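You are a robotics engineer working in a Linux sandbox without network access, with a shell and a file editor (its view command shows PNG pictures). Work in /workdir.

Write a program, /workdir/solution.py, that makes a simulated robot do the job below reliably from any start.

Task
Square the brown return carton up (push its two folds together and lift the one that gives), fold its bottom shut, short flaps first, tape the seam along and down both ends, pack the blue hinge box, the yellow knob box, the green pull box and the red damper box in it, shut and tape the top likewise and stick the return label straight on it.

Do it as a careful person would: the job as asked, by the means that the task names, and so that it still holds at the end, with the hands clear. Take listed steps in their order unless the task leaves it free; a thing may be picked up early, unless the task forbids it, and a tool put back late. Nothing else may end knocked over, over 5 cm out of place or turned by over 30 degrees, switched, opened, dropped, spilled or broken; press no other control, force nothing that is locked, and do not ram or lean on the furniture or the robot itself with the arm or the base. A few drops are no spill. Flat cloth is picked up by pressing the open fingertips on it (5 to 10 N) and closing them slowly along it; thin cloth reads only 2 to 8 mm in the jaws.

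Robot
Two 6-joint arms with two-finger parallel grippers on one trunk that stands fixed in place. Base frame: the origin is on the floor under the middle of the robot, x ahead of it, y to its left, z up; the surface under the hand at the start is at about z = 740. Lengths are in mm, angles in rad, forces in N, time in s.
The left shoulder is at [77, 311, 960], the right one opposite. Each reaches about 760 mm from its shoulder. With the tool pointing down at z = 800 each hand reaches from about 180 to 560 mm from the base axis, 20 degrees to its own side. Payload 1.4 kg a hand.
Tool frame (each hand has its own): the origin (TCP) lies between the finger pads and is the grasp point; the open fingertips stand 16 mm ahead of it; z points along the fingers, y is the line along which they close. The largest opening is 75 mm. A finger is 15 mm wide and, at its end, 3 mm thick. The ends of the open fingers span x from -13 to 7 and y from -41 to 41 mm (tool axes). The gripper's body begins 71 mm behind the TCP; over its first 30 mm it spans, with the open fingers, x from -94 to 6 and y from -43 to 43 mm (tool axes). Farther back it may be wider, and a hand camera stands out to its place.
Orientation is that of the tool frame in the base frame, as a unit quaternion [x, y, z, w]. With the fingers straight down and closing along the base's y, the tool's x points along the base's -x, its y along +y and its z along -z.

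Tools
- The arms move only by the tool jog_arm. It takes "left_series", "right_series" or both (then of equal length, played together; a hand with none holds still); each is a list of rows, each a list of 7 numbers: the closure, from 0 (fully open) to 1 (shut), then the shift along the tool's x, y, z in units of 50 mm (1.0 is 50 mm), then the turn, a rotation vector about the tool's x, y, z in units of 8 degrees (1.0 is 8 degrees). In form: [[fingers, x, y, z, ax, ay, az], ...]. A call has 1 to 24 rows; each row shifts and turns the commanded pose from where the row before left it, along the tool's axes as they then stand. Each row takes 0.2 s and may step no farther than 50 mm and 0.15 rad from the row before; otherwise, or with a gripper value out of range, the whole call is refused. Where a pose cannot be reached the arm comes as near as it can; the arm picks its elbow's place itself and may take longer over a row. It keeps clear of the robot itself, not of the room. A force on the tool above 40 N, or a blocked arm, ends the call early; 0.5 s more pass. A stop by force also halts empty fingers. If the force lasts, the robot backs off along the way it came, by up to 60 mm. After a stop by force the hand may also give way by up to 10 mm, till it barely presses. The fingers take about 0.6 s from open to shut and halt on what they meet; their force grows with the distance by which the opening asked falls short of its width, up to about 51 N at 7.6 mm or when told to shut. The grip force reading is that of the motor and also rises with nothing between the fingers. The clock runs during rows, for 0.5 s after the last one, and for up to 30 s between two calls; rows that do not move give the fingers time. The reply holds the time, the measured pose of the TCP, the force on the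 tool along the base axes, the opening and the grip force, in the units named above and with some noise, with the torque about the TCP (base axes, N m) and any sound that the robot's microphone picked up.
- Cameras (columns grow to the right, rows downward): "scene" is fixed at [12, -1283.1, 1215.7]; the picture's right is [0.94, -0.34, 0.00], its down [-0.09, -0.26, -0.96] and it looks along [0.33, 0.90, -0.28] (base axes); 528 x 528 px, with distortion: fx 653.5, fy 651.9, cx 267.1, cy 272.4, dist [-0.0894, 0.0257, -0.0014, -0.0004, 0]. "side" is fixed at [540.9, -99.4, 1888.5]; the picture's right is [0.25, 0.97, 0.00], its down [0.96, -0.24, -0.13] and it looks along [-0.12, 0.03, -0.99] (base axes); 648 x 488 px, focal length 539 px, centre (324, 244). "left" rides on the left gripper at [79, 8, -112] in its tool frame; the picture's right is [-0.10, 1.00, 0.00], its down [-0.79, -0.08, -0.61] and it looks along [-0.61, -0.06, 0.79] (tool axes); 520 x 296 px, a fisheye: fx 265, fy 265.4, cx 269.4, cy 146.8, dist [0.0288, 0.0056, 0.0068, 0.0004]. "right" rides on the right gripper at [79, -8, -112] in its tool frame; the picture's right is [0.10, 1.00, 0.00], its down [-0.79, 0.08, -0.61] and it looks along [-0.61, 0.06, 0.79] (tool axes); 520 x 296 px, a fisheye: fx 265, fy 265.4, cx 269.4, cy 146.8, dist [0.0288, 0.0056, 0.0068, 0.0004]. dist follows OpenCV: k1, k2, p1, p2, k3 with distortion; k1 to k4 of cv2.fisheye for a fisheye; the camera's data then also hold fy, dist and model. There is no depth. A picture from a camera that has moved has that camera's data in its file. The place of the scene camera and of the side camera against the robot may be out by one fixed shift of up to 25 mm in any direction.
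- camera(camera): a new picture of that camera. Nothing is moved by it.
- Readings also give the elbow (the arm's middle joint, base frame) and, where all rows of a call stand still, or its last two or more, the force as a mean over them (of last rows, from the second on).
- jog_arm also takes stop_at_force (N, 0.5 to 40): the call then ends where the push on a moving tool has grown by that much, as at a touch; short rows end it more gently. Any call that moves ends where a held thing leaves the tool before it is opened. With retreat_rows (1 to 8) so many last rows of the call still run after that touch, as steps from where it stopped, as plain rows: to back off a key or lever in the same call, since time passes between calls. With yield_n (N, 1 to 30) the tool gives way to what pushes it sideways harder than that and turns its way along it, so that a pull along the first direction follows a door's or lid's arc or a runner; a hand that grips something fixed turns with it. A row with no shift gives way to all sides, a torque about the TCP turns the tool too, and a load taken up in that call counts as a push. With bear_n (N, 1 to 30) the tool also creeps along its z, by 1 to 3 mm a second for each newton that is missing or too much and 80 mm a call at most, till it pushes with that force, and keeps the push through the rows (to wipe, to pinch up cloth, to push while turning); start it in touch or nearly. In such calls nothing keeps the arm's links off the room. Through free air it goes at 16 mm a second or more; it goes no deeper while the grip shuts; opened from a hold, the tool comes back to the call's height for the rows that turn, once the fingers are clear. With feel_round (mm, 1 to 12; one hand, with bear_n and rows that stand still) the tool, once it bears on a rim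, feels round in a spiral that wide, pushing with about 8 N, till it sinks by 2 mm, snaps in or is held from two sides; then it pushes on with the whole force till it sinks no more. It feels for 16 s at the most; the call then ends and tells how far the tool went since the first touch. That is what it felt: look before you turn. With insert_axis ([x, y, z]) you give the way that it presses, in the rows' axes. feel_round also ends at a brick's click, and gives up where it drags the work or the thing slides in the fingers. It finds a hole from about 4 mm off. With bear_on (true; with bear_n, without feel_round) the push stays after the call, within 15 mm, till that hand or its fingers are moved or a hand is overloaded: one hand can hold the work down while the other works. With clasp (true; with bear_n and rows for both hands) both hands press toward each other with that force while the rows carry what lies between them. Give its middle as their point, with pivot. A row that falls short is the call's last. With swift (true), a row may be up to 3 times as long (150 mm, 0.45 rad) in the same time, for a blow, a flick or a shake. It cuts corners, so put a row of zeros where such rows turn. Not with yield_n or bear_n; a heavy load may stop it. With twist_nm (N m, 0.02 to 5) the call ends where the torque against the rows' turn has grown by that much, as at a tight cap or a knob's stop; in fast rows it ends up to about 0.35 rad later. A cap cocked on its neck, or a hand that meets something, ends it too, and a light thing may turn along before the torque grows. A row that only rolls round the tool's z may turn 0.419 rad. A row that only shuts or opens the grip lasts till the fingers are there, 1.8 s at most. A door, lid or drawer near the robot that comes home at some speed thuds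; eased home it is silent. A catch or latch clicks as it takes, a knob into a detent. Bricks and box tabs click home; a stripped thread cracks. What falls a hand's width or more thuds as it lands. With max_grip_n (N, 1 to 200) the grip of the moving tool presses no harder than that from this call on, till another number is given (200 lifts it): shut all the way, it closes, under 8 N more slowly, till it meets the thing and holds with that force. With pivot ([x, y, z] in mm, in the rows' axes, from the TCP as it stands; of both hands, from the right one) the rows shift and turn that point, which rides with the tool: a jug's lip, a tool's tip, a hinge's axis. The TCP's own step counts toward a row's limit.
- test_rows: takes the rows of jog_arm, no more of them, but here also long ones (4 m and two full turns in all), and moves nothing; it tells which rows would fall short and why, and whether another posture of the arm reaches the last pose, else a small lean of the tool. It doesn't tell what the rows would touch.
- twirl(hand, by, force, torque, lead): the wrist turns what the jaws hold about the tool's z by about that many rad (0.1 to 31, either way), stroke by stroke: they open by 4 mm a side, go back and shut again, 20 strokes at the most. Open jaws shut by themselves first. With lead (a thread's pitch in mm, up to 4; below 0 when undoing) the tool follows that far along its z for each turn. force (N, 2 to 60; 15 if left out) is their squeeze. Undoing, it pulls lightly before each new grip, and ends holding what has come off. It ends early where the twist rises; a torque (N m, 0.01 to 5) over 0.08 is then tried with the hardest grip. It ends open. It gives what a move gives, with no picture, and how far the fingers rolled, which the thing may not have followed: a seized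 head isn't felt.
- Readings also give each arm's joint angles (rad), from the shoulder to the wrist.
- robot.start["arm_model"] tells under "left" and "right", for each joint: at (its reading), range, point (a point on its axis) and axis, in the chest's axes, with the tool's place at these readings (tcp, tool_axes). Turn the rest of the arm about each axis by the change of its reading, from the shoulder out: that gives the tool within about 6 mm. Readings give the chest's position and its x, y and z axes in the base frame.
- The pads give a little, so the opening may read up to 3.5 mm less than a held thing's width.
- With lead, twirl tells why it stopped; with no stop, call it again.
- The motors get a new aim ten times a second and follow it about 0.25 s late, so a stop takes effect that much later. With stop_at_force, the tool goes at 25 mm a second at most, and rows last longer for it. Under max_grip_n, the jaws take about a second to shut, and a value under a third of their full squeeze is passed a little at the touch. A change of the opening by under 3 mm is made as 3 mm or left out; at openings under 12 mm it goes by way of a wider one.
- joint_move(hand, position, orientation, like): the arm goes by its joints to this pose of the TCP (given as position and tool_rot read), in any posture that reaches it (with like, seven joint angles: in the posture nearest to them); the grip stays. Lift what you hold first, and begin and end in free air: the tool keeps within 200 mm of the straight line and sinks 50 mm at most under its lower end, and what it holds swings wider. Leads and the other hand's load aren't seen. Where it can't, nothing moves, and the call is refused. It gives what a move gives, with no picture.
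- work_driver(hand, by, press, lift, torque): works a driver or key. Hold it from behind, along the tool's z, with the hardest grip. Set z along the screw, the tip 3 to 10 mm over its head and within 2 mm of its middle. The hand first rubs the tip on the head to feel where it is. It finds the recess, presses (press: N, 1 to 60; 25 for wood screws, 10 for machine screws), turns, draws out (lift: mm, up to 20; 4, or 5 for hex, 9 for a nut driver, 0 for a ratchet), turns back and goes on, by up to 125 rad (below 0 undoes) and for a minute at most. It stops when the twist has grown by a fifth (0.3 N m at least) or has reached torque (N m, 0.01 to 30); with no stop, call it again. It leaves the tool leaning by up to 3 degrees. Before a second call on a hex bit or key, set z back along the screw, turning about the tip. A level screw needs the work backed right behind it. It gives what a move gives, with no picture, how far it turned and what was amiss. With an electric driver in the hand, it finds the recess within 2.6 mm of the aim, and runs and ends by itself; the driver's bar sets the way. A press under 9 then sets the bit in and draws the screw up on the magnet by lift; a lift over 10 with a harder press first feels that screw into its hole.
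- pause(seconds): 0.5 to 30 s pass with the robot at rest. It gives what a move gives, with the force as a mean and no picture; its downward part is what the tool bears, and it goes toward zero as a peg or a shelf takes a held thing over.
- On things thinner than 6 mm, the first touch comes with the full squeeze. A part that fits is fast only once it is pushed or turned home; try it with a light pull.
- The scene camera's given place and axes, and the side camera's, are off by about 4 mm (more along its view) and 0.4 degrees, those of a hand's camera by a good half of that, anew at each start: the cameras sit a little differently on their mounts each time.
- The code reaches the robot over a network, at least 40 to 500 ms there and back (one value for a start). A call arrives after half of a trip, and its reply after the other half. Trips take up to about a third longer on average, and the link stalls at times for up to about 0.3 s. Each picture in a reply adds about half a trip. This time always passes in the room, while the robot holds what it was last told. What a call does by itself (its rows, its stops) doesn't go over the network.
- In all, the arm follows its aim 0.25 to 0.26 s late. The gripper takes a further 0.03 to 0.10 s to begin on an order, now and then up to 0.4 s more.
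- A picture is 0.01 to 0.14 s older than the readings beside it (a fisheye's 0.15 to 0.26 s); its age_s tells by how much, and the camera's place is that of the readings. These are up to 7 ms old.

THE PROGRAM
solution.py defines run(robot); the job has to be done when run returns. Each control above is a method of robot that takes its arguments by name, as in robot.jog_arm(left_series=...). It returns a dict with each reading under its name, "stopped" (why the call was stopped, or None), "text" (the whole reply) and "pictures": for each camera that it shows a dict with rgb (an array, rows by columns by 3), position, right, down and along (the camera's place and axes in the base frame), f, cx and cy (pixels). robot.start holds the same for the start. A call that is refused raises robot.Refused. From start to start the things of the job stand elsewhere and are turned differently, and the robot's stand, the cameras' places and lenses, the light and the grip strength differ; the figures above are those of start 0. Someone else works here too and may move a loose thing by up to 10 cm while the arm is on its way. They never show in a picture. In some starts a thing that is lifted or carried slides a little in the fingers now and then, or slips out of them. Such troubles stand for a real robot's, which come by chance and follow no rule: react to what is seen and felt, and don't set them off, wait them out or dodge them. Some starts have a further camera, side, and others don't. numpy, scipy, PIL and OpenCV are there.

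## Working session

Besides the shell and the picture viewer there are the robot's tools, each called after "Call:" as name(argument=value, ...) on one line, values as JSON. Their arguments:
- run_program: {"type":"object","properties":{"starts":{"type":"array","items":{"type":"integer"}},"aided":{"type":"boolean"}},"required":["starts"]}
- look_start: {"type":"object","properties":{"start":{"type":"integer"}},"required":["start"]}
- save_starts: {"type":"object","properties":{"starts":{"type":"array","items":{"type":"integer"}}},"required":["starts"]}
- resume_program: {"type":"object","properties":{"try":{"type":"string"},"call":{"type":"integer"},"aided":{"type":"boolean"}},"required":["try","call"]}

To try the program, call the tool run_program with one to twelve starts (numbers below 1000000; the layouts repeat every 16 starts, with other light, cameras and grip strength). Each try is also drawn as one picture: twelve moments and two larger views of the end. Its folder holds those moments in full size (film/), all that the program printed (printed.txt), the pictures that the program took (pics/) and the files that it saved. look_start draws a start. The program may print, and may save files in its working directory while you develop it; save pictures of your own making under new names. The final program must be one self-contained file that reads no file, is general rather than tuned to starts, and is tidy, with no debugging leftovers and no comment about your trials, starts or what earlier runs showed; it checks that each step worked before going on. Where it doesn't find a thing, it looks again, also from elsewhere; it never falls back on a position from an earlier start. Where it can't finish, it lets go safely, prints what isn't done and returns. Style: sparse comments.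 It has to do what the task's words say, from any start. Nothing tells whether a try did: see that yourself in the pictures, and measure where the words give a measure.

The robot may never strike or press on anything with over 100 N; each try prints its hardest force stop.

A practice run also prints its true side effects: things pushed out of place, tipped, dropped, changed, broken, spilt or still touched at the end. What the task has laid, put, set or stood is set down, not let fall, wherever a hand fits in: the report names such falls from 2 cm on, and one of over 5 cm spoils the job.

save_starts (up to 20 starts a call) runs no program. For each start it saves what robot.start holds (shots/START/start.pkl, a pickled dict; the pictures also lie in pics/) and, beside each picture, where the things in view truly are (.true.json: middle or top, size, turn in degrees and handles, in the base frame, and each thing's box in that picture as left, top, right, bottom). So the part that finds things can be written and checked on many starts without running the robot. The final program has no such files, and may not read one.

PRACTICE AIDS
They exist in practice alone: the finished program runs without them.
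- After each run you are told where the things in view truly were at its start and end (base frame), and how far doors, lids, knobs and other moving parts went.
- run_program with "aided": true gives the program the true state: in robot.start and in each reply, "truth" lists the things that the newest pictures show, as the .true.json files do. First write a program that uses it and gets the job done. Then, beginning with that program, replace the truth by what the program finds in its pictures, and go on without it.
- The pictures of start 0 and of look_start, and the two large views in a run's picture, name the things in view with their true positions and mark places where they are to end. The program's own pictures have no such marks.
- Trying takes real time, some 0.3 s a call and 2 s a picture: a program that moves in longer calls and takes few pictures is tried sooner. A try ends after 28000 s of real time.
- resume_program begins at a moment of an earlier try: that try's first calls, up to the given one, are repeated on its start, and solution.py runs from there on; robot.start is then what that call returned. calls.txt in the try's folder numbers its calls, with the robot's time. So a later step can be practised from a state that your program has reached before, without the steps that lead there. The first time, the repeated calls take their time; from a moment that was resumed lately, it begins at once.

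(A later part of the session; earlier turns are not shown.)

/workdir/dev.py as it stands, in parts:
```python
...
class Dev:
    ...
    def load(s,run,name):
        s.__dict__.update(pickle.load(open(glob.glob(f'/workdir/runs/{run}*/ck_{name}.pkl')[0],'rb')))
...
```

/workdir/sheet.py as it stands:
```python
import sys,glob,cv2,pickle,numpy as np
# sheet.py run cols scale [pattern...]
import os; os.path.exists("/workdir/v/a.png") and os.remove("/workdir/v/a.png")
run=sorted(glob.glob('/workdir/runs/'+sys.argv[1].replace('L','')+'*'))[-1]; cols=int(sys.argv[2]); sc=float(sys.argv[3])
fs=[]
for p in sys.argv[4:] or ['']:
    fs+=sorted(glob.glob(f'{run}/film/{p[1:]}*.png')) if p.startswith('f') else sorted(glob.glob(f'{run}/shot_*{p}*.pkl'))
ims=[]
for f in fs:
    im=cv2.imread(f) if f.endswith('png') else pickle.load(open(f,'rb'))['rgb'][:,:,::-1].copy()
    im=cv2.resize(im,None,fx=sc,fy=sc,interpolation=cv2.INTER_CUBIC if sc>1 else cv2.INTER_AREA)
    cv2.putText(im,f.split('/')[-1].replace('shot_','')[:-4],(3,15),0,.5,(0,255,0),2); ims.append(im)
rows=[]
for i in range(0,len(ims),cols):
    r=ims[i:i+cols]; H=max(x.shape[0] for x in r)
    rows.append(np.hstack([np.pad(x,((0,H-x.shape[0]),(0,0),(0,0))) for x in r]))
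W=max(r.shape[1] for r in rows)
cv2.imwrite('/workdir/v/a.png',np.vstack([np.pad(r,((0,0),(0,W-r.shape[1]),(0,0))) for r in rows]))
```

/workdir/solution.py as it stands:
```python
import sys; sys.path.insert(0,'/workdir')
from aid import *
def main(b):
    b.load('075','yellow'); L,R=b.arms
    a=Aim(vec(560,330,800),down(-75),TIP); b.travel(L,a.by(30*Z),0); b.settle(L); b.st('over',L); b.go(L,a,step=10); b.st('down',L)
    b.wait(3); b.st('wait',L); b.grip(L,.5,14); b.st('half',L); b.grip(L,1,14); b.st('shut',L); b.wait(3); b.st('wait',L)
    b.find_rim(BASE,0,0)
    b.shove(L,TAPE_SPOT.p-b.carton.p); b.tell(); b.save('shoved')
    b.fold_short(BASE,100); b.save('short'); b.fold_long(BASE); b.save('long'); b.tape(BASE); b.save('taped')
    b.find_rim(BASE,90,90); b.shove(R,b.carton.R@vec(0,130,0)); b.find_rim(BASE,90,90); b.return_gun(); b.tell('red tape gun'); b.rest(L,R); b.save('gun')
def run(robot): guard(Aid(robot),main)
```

```bash
cd /workdir; ./ll 076 | head -70; ls runs/076*/ runs/076*/film; cat runs/076*/printed.txt | tail -30
```

```text
[433 706s] left hand out of reach, : row 1 (row 1: joint 4 at its end (1 is at the shoulder); short by 11.0 mm and 0.017 rad)
[435 709s] over l [554 329 818] miss [6 1 12] [1 -2 0] F [-2 0 0] o 75
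[436 710s] down l [553 328 786] miss [7 2 14] [1 -2 0] F [-2 0 0] o 75
[437 714s] wait l [553 327 787] miss [7 3 13] [1 -2 0] F [-1 -1 0] o 75
[438 718s] half l [555 327 791] miss [5 3 9] [1 -1 0] F [0 0 -1] o 39
[439 721s] shut l [554 327 788] miss [6 3 12] [1 -1 0] F [1 -1 0] o 1
[440 725s] wait l [554 327 789] miss [6 3 11] [1 -1 0] F [0 1 -1] o 1
[441 725s] carton [488 50 792] yaw -81 | ft 2 lt -1 lw 92 rw 92
[459 744s] carton [507 -64 792] yaw -78 | ft 1 lt -1 lw 92 rw 92
[460 746s] CHECKPOINT shoved
[461 746s] carton [507 -64 792] yaw -78 | ft 1 lt -1 lw 92 rw 92
[467 763s] short l [419 -27 830] miss [2 -2 4] [-1 0 0] F [-1 0 2] o 0
[467 763s] short r [447 -163 783] miss [1 7 6] [2 0 0] F [-1 4 1] o 0
[468 763s] carton [507 -64 792] yaw -78 | ft 1 lt 99 lw 92 rt 155 rw 92
[472 794s] carton [507 -64 792] yaw -78 | ft 1 lt 59 lw 92 rt 94 rw 92
[473 796s] CHECKPOINT short
[474 796s] carton [507 -64 792] yaw -78 | ft 1 lt 59 lw 92 rt 94 rw 92
[483 810s] astride l [485 1 844] miss [-2 0 -1] [0 0 0] F [3 0 0] o 26
[483 810s] astride r [338 -51 901] miss [1 0 1] [0 0 0] F [-1 0 0] o 0
[484 810s] carton [508 -64 792] yaw -78 | ft 1 lt 79 lw 92 rt 94 rw 92
[503 830s] near l [479 -3 845] miss [4 4 -1] [0 -1 0] F [3 1 0] o 26
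[503 830s] near r [419 -69 847] miss [-6 -2 1] [0 2 0] F [0 2 4] o 0
[504 830s] carton [512 -64 792] yaw -75 | bt 86 ft 2 lt 89 lw 89 rt 94 rw 89
[509 840s] carton [511 -64 792] yaw -75 | bt 90 ft 69 lt 90 lw 89 rt 94 rw 89
[511 844s] stopped in row 3 (left hand): the held thing left the tool; the commanded pose is now the measured one
[516 853s] carton [511 -64 792] yaw -75 | bt 90 ft 84 lt 90 lw 89 rt 94 rw 89
[520 870s] carton [511 -64 792] yaw -75 | bt 53 ft 49 lt 88 lw 89 rt 94 rw 89
[521 871s] CHECKPOINT long
[522 871s] carton [511 -64 792] yaw -75 | bt 53 ft 49 lt 88 lw 89 rt 94 rw 89
[527 881s] gun r [379 -317 758] miss [-22 -35 4] [-8 4 -2] F [0 0 -1] o 0
[530 889s] carton [511 -64 792] yaw -75 | bt 53 ft 49 lt 88 lw 89 rt 94 rw 89
[536 897s] carton [511 -64 792] yaw -75 | bt 90 ft 90 lt 90 lw 89 rt 94 rw 89
[538 899s] right hand out of reach,: row 2 (row 2: joint 4 at its end (1 is at the shoulder); short by 5.0 mm and 0.035 rad)
[566 929s] roller [1 -71 1] (-75, 12, 70, 0, 12) [8.2 0.9 0. ] [0. 0. 0.]
[598 969s] roller [0 131 0] (130.5, 0, 15, 90, 0) [0.9 -1.8 -4.1] [0. 0. 0.]
[600 971s] roller [0 131 -11] (130.5, -10, 20, 90, 0) [0.7 -1.6 -3.1] [0. 0. 0.]
[600 971s] hold [-0. 20. 0.] [81 -14 -57]
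[601 975s] left hand out of reach, : row 18 (row 18: the arm would meet the other arm; short by 11.0 mm and 0.017 rad)
[602 976s] left hand out of reach, : row 1 (row 1: the arm would meet the other arm; short by 37.0 mm and 0.0 rad)
[603 977s] left hand out of reach, : row 1 (row 1: the arm would meet the other arm; short by 39.0 mm and 0.017 rad)
[604 978s] left hand out of reach, : row 1 (row 1: the arm would meet the other arm; short by 40.0 mm and 0.017 rad)
[605 980s] left hand out of reach, : row 1 (row 1: the arm would meet the other arm; short by 43.0 mm and 0.017 rad)
[606 981s] left hand out of reach, : row 1 (row 1: the arm would meet the other arm; short by 40.0 mm and 0.0 rad)
[606 981s] hold l [397 -50 973] miss [35 -15 -125] [0 0 -1] F [1 1 0] o 0
[607 981s] carton [515 -68 792] yaw -76 | bt 53 ft 52 lt 88 lw 89 rt 94 rw 89 | red tape gun [376 -405 769] -72.0 0
[609 983s] left hand out of reach, : row 1 (row 1: the arm would meet the other arm; short by 42.0 mm and 0.017 rad)
[610 984s] left hand out of reach, : row 1 (row 1: the arm would meet the other arm; short by 43.0 mm and 0.017 rad) right hand out of reach,: row 1 (row 1: the arm would meet the other arm; short by 
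[611 985s] left hand out of reach, : row 1 (row 1: the arm would meet the other arm; short by 46.0 mm and 0.035 rad) right hand out of reach,: row 1 (row 1: the arm would meet the other arm; short by 
[612 986s] left hand out of reach, : row 1 (row 1: the arm would meet the other arm; short by 46.0 mm and 0.035 rad) right hand out of reach,: row 1 (row 1: the arm would meet the other arm; short by 
[613 987s] left hand out of reach, : row 1 (row 1: the arm would meet the other arm; short by 46.0 mm and 0.035 rad) right hand out of reach,: row 1 (row 1: the arm would meet the other arm; short by 
[614 988s] left hand out of reach, : row 1 (row 1: the arm would meet the other arm; short by 46.0 mm and 0.035 rad) right hand out of reach,: row 1 (row 1: the arm would meet the other arm; short by 
[615 989s] left hand out of reach, : row 1 (row 1: the arm would meet the other arm; short by 47.0 mm and 0.035 rad) right hand out of reach,: row 1 (row 1: the arm would meet the other arm; short by 
[616 990s] left hand out of reach, : row 1 (row 1: the arm would meet the other arm; short by 46.0 mm and 0.035 rad)
[618 992s] left hand out of reach, : row 1 (row 1: the arm would meet the other arm; short by 44.0 mm and 0.035 rad)
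[619 993s] left hand out of reach, : row 1 (row 1: the arm would meet the other arm; short by 45.0 mm and 0.035 rad)
[620 994s] left hand out of reach, : row 1 (row 1: the arm would meet the other arm; short by 41.0 mm and 0.035 rad)
[621 995s] left hand out of reach, : row 1 (row 1: the arm would meet the other arm; short by 39.0 mm and 0.017 rad)
[622 996s] left hand out of reach, : row 1 (row 1: the arm would meet the other arm; short by 36.0 mm and 0.017 rad)
[622 996s] roller [4 136 -28] (125.5, -58, 20, 90, 0) [1.8 -0.8 -11.8] [10.4 -6. 0. ]
[622 996s] hold l [399 -51 965] miss [33 -14 -117] [0 0 -1] F [0 0 1] o 0
[623 996s] carton [515 -68 792] yaw -76 | bt 53 ft 52 lt 88 lw 89 rt 94 rw 89 | red tape gun [376 -405 769] -72.0 0
[625 998s] left hand out of reach, : row 1 (row 1: the arm would meet the other arm; short by 34.0 mm and 0.017 rad)
[637 1026s] CHECKPOINT taped
[638 1026s] carton [515 -68 792] yaw -76 | bt 53 ft 52 lt 88 lw 89 rt 94 rw 89
[655 1045s] carton [480 59 792] yaw -77 | bt 53 ft 52 lt 88 lw 89 rt 94 rw 89
[662 1058s] gun r [313 -362 762] miss [0 1 0] [0 0 0] F [-1 0 -1] o 22
[670 1072s] carton [480 59 792] yaw -77 | bt 53 ft 52 lt 88 lw 89 rt 94 rw 89 | red tape gun [532 -200 769] 25.0 0
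[673 1078s] CHECKPOINT gun
runs/076_start12/:
calls.txt
ck_gun.pkl
ck_long.pkl
ck_short.pkl
ck_shoved.pkl
ck_taped.pkl
film
film.png
log.txt
pics
printed.txt
shot_0441_side.pkl
shot_0442_scene.pkl
shot_0459_side.pkl
shot_0461_side.pkl
shot_0462_scene.pkl
shot_0468_side.pkl
shot_0472_side.pkl
shot_0474_side.pkl
shot_0475_scene.pkl
shot_0484_side.pkl
shot_0504_side.pkl
shot_0509_side.pkl
shot_0516_side.pkl
shot_0520_side.pkl
shot_0522_side.pkl
shot_0530_side.pkl
shot_0531_scene.pkl
shot_0536_side.pkl
shot_0537_scene.pkl
shot_0607_side.pkl
shot_0608_scene.pkl
shot_0623_side.pkl
shot_0624_scene.pkl
shot_0638_side.pkl
shot_0639_scene.pkl
shot_0655_side.pkl
shot_0656_scene.pkl
shot_0657_side.pkl
shot_0670_side.pkl
solution.py

runs/076_start12/film:
00_440s.png
01_493s.png
02_548s.png
03_610s.png
04_677s.png
05_725s.png
06_797s.png
07_889s.png
08_898s.png
09_981s.png
10_1027s.png
11_1078s.png
```

```bash
cd /workdir; python3 sheet.py 076 4 .7 f; python3 -c "
import cv2; print(cv2.imread('/workdir/v/a.png').shape)"
```

```text
(840, 1792, 3)
```

View /workdir/v/a.png

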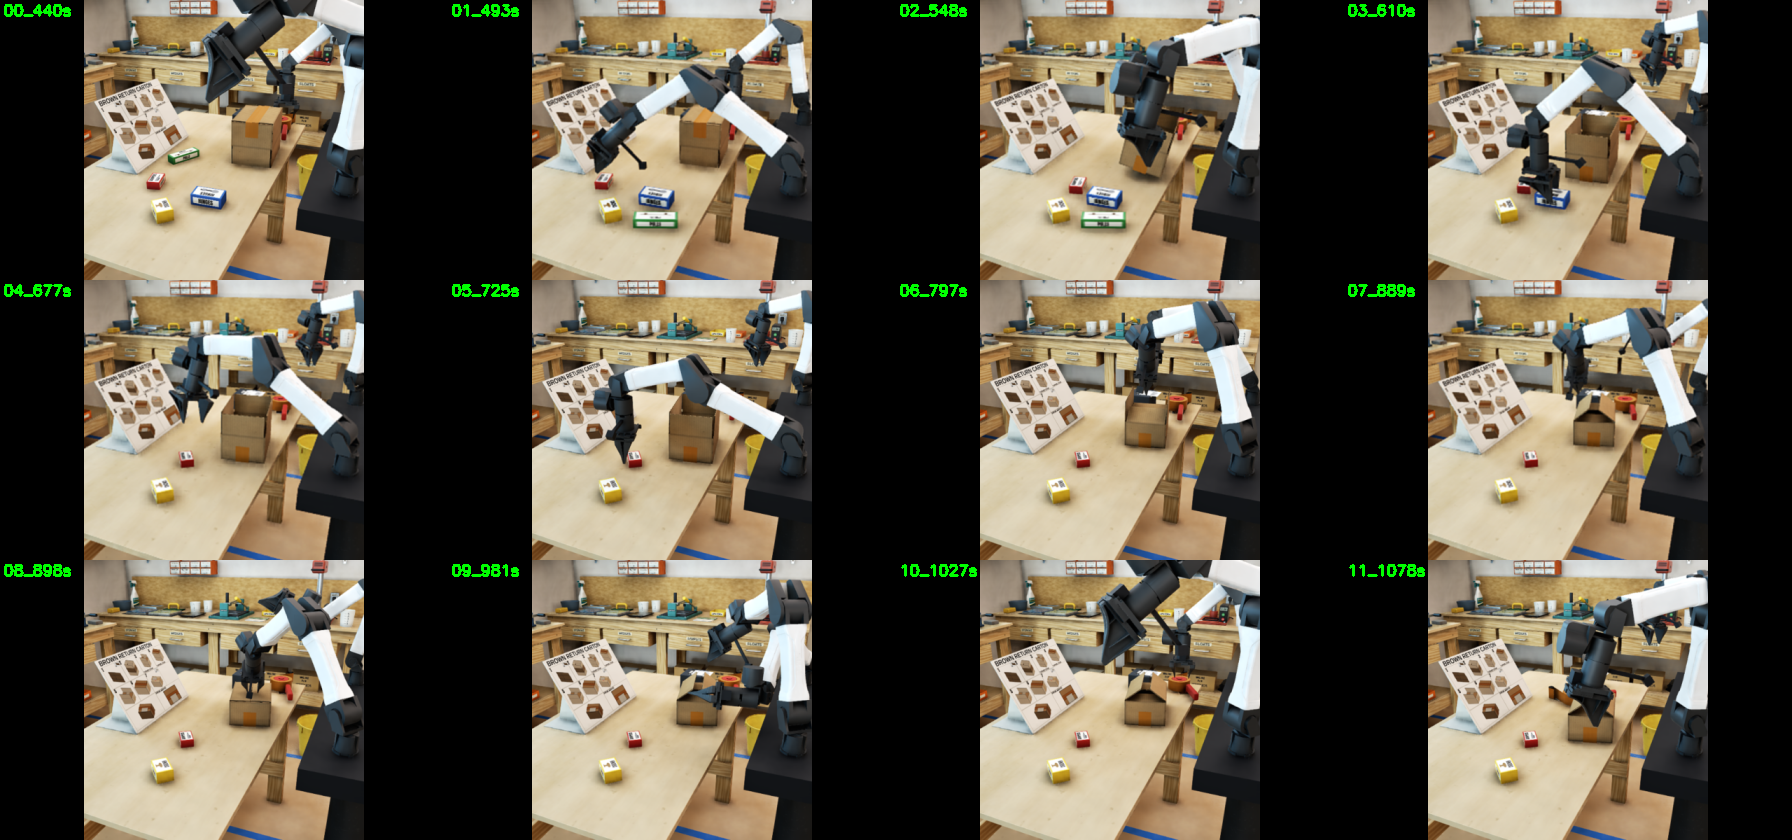

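```bash
cd /workdir
python3 - <<'E'
import cv2,numpy as np,glob
ims=[]
for st in list(range(16))+[17,22,1000,77777]:
    f=f'shots/{st}/pics/000_left.png'
    fs=glob.glob(f'shots/{st}/pics/*left.png'); im=cv2.imread(fs[0]); im=cv2.resize(im,None,fx=.85,fy=.85,interpolation=cv2.INTER_AREA); cv2.putText(im,str(st),(3,15),0,.5,(0,255,0),2); ims.append(im)
cv2.imwrite('v/a.png',np.vstack([np.hstack(ims[i:i+4]) for i in range(0,20,4)]))
E
ls runs | head -12; cat runs/00[1-4]*/solution.py | head -60
```

```text
002_start1
004_start1
005_start1
005_start12
006_start12
007_start12
008_start12
009_start12
010_start12
011_start12
012_start12
013_start1
import numpy as np, pickle, time, os
from scipy.spatial.transform import Rotation as Rot
def run(robot):
    print(os.getcwd(), os.listdir('.'), [a for a in dir(robot) if not a.startswith('_')])
    s=robot.start
    print(list(s.keys()))
    def show(r,h='right'):
        print(r['clock'],r[h+'_position'],r[h+'_tool_rot'],r[h+'_wrist_force'],r[h+'_opening'],r['stopped'],list(r['pictures']))
    t=time.time()
    r=robot.jog_arm(right_series=[[0,0,0,0,0,0,0]]); print(r['text']); show(r); print(time.time()-t)
    for k in range(3):
        r=robot.jog_arm(right_series=[[0,0,0,0,0,0,0]]); show(r)
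    for k in range(3):
        r=robot.jog_arm(right_series=[[0,0,-.5,0,0,0,0]]*4); show(r)
        r=robot.jog_arm(right_series=[[0,0,.5,0,0,0,0]]*4); show(r)
    for k in range(3):
        r=robot.jog_arm(right_series=[[0,0,0,.5,0,0,0]]*4); show(r)
        r=robot.jog_arm(right_series=[[0,0,0,-.5,0,0,0]]*4); show(r)
    for k in range(6):
        r=robot.jog_arm(right_series=[[0,0,0,.04,0,0,0]]); show(r)
    print(time.time()-t)
    r=robot.test_rows(right_series=[[0,-8,0,0,0,0,0]]); print(r)
    r=robot.pause(seconds=1); print(r['text'])
    r=robot.camera(camera='right'); print(r['text'], r.keys()); print(time.time()-t)
    r=robot.joint_move(hand='right',position=[330,-330,900],orientation=[0,1,0,0]); print(r['text']); show(r)
    r=robot.camera(camera='right')
    r=robot.jog_arm(right_series=[[1,0,0,0,0,0,0]]); show(r)
    r=robot.camera(camera='right')
    print(time.time()-t)
import sys; sys.path.insert(0,'/workdir')
from lib import *
def run(robot):
    b=Bot(robot)
    b.go('right',(A(400,-200,950),down(0,10))); b.look('right')
    b.go('right',(A(600,-190,850),down(0,40))); b.look('right')
    b.go('right',(A(680,-200,830),down(0,55))); b.look('right')
    b.go('right',(A(560,-200,900),down(0,40)),(A(560,-100,850),down(-50,45))); b.look('right')
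    b.go('right',(A(620,-130,800),down(-50,55))); b.look('right')
    b.go('right',(A(560,-130,900),down(0,40)),(A(600,-290,880),down(40,45))); b.look('right')
    b.go('right',(A(520,-420,880),down(0,35))); b.look('right')
    b.go('right',(A(450,-420,810),down(20,55))); b.look('right')
    b.go('right',(A(450,-400,900),down(20,40)),(A(650,0,930),down(10,80))); b.look('right')
    b.go('right',(A(450,0,830),down(10,50))); b.look('right')
```

View /workdir/v/a.png

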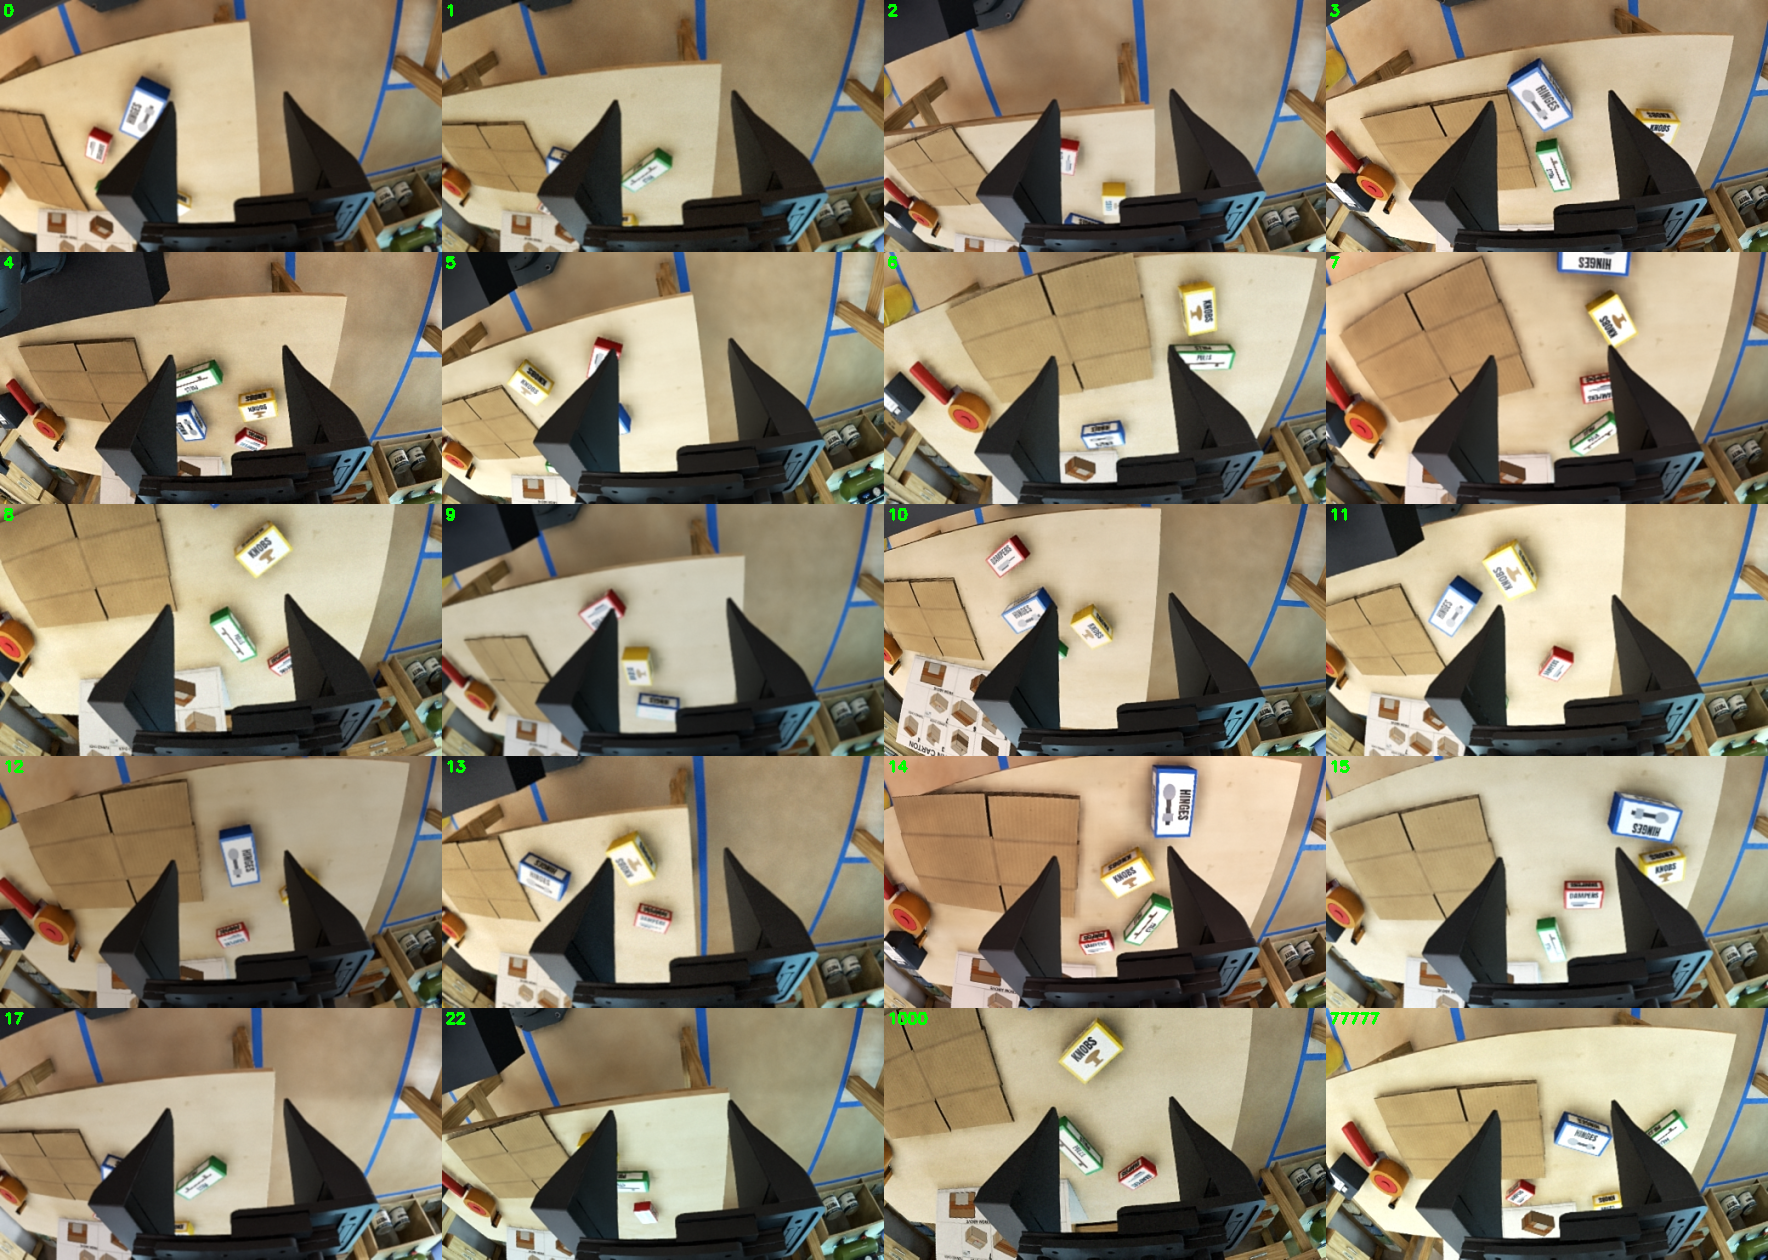

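```bash
cd /workdir; for r in 005_start12 006_start12 007_start12; do echo == $r; cat runs/$r/solution.py | head -30; ls runs/$r | wc -l; done; grep -n "def view" -A14 lib.py; grep -n "def project" -A14 lib.py; python3 - <<'E'
import pickle
s=pickle.load(open('/workdir/shots/3/start.pkl','rb'))
for k,c in s['pictures'].items(): print(k,{a:(b if a!='rgb' else b.shape) for a,b in c.items()})
print([k for k in s])
E
```

```text
== 005_start12
import sys; sys.path.insert(0,'/workdir')
from lib import *
def run(robot):
    b=Bot(robot); rng=np.random.default_rng(1)
    b.look('side'); b.look('scene')
    for k in range(22):
        tg={}
        for h,sg in (('left',1),('right',-1)):
            while True:
                p=A(rng.uniform(280,560),sg*rng.uniform(130,450),rng.uniform(860,1020))
                aim=deg(np.arctan2(50-p[1],650-p[0]))
                R=down(aim+rng.uniform(-50,50),rng.uniform(-15,40),rng.uniform(-35,35))
                if p[2]-(R@A(79,0,-112))[2]*-1<880: continue
                a=b.cmd[h]; q=b.q(h); ok=True
                for pp,RR,_ in b.line(a,(p,R),0):
                    q,e=b.kin[h].ik(pp,RR,q)
                    if e>.5 or (np.minimum(q-b.kin[h].rng[:,0],b.kin[h].rng[:,1]-q)<.05).any(): ok=False;break
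                if ok: break
            tg[h]=[(p,R)]
        b.both(tg['left'],tg['right']); b.wait(.5); b.look('left'); b.look('right')
56
== 006_start12
import sys; sys.path.insert(0,'/workdir')
from lib import *
def run(robot):
    b=Bot(robot,cal=12); c,C=b.carton(); c[2]=740; yaw=b.T['carton']['yaw']+90
    W=lambda x,y,z:c+C@A(x,y,z)
    tip=lambda p,R:(p-R@A(-3,0,16),R)
    RL,RR=down(yaw,10,-25),down(yaw,10,35)
    b.both([tip(W(-122,0,90),RL)],[tip(W(280,0,90),RR)],1,1)
    b.both([tip(W(-122,0,12),RL)],[tip(W(280,0,12),RR)],v=20)
    for z in (6,2,-2,-6):
        b.both([tip(W(-122,0,z),RL)],[tip(W(280,0,z),RR)],v=20)
    b.look('left'); b.look('right')
    for d in (0,5,10):
        b.both([tip(W(-112+d/2,0,-2),RL)],[tip(W(262-d,0,-2),RR)],v=5); b.tell()
    for th in (5,10,20,40,60,80,90,105):
        r=142
        b.go('right',tip(W(110+r*np.cos(rad(th)),0,r*np.sin(rad(th))),RR),v=8); b.tell()
        if th in (20,60,105): b.look('scene')
    b.go('right',tip(W(150,0,150),RR),v=8); b.tell(); b.wait(3); b.tell(); b.look('scene')
28
== 007_start12
import sys; sys.path.insert(0,'/workdir')
from lib import *
def run(robot):
    b=Bot(robot,cal=12); c,C=b.carton(); c[2]=740; yaw=b.T['carton']['yaw']+90
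    W=lambda x,y,z:c+C@A(x,y,z)
    tip=lambda p,R,F=(0,0,0):(p-R@A(-3,0,13),R,C@A(*F))
    RL,RR=down(yaw,10,-15),down(yaw,10,25)
    b.both([tip(W(-122,0,90),RL),tip(W(-122,0,12),RL)],[tip(W(280,0,90),RR),tip(W(280,0,12),RR)],1,1)
    b.both([tip(W(-122,0,-3),RL)],[tip(W(280,0,-3),RR)],v=10)
    b.both([tip(W(-113,0,-1),RL)],[tip(W(263,0,-1),RR)],v=10)
    for F in (5,15,22,28,33):
        b.both([tip(W(-113,0,-1),RL,(F,0,-1))],[tip(W(263,0,0),RR,(-F,0,0))],v=5); b.tell()
    b.look('left'); b.look('right')
    for z in (5,10,20):
        b.go('right',tip(W(263,0,z),RR,(-F,0,0)),v=3); b.tell()
5
204:def view(h, eye, target, up=Z, off=0):
205-    """tool pose that puts the hand camera at eye, looking at target; off>0 moves the target away from the fingers"""
206-    s = 1 if h == 'left' else -1
207-    a = unit(A(-.61, -.06 * s, .79)); d = A(-.79, -.08 * s, -.61); C = frame(a, d) @ turn(Y, -off)
208-    R = frame(np.asarray(target, float) - eye, up) @ C.T
209-    return eye - R @ A(79, 8 * s, -112), R
210-RNG = rad(A([-148, 173], [-88, 118], [2, 175], [-88, 88], [2, 178], [-118, 118]))
211-def cik(h, p, R):
212-    """closed-form joints and the least margin (deg) to a joint's end"""
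213-    W = p + R @ A(-44, 0, -166.3) - A(60, 300 if h == 'left' else -300, 960)
214-    q0 = np.arctan2(W[1], W[0]); L = turn(Z, -deg(q0)) @ R; z = L[:, 2]
215-    pitch = np.arctan2(-z[2], z[0]); side = np.arcsin(np.clip(z[1], -1, 1))
216-    r, u = np.hypot(*W[:2]) - 20 - 74.1 * np.cos(pitch), W[2] + 74.1 * np.sin(pitch); d = np.hypot(r, u)
217-    c = (d * d + 264**2 - 252.2**2) / (2 * d * 264); e = (264**2 + 252.2**2 - d * d) / (2 * 264 * 252.2)
218-    q1 = np.pi / 2 - np.arctan2(u, r) - np.arccos(np.clip(c, -1, 1)); q2 = np.pi - np.arccos(np.clip(e, -1, 1)) + rad(13.76)
58:def project(c, P):
59-    P = np.atleast_2d(P); d = (P - c['position']) @ np.array([c['right'], c['down'], c['along']]).T
60-    if c.get('model') == 'fisheye':
61-        r = np.hypot(d[:, 0], d[:, 1]) + 1e-9; t = np.arctan2(r, d[:, 2]); k = c['dist']
62-        u = d[:, :2] * (t * (1 + k[0]*t**2 + k[1]*t**4 + k[2]*t**6 + k[3]*t**8) / r)[:, None]
63-    else:
64-        u = d[:, :2] / d[:, 2:]
65-        if 'dist' in c:
66-            k = c['dist']; r2 = (u**2).sum(1); x, y = u.T; g = 1 + k[0]*r2 + k[1]*r2**2 + k[4]*r2**3
67-            u = np.c_[x*g + 2*k[2]*x*y + k[3]*(r2 + 2*x*x), y*g + k[2]*(r2 + 2*y*y) + 2*k[3]*x*y]
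68-    return u * [c['f'], c.get('fy', c['f'])] + [c['cx'], c['cy']]
69-CAL = {1: [-1.85,.2,.3,1.2,-.15,1.46, 1.5,-.08,.3,-4,-1.3,-1.6], 12: [1.1,.14,.6,.95,1.82,-.4, .1,-.1,1.1,1.2,1.3,-4.8]}
70-class Bot:
71-    def __init__(s, robot, state=None, cal=None):
72-        s.off = A(11, 0, 0) * (cal == 12); s.robot = robot; s.r = robot.start; s.n = 0; s.log = open('log.txt', 'a'); s.shots = []
scene {'position': array([  20.6,  937.7, 1076.3]), 'right': array([-0.8003, -0.5996,  0.    ]), 'down': array([-0.1609,  0.2148, -0.9633]), 'along': array([ 0.5776, -0.7709, -0.2684]), 'f': 461.9, 'cx': 267.1, 'cy': 272.4, 'fy': 460.7, 'dist': array([-0.0894,  0.0257, -0.0014, -0.0004,  0.    ]), 'model': 'radial', 'age_s': 0.098, 'rgb': (528, 528, 3)}
right {'position': array([ 190.4,   35.3, 1065.8]), 'right': array([-0.1023,  0.9947,  0.01  ]), 'down': array([0.7893, 0.075 , 0.6094]), 'along': array([ 0.6054,  0.0703, -0.7927]), 'f': 265.0, 'cx': 269.4, 'cy': 146.8, 'fy': 265.4, 'dist': array([0.0288, 0.0056, 0.0068, 0.0004]), 'model': 'fisheye', 'age_s': 0.256, 'rgb': (296, 520, 3)}
left {'position': array([ 201.3,  420.5, 1067. ]), 'right': array([0.094 , 0.9955, 0.01  ]), 'down': array([ 0.7856, -0.0803,  0.6135]), 'along': array([ 0.6115, -0.0497, -0.7896]), 'f': 265.0, 'cx': 269.4, 'cy': 146.8, 'fy': 265.4, 'dist': array([0.0288, 0.0056, 0.0068, 0.0004]), 'model': 'fisheye', 'age_s': 0.211, 'rgb': (296, 520, 3)}
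side {'position': array([ 341. ,  200.7, 1848.8]), 'right': array([-0.2674, -0.9636,  0.    ]), 'down': array([-0.9497,  0.2635, -0.1691]), 'along': array([ 0.1629, -0.0452, -0.9856]), 'f': 563.1, 'cx': 324.0, 'cy': 244.0, 'age_s': 0.07, 'rgb': (488, 648, 3)}
['stopped', 'text', 'clock', 'left_position', 'left_tool_rot', 'left_wrist_force', 'left_torque', 'left_opening', 'left_gripper_force', 'left_joint angles', 'left_elbow', 'right_position', 'right_tool_rot', 'right_wrist_force', 'right_torque', 'right_opening', 'right_gripper_force', 'right_joint angles', 'right_elbow', 'chest position', 'chest axes', 'pictures', 'arm_model']
```

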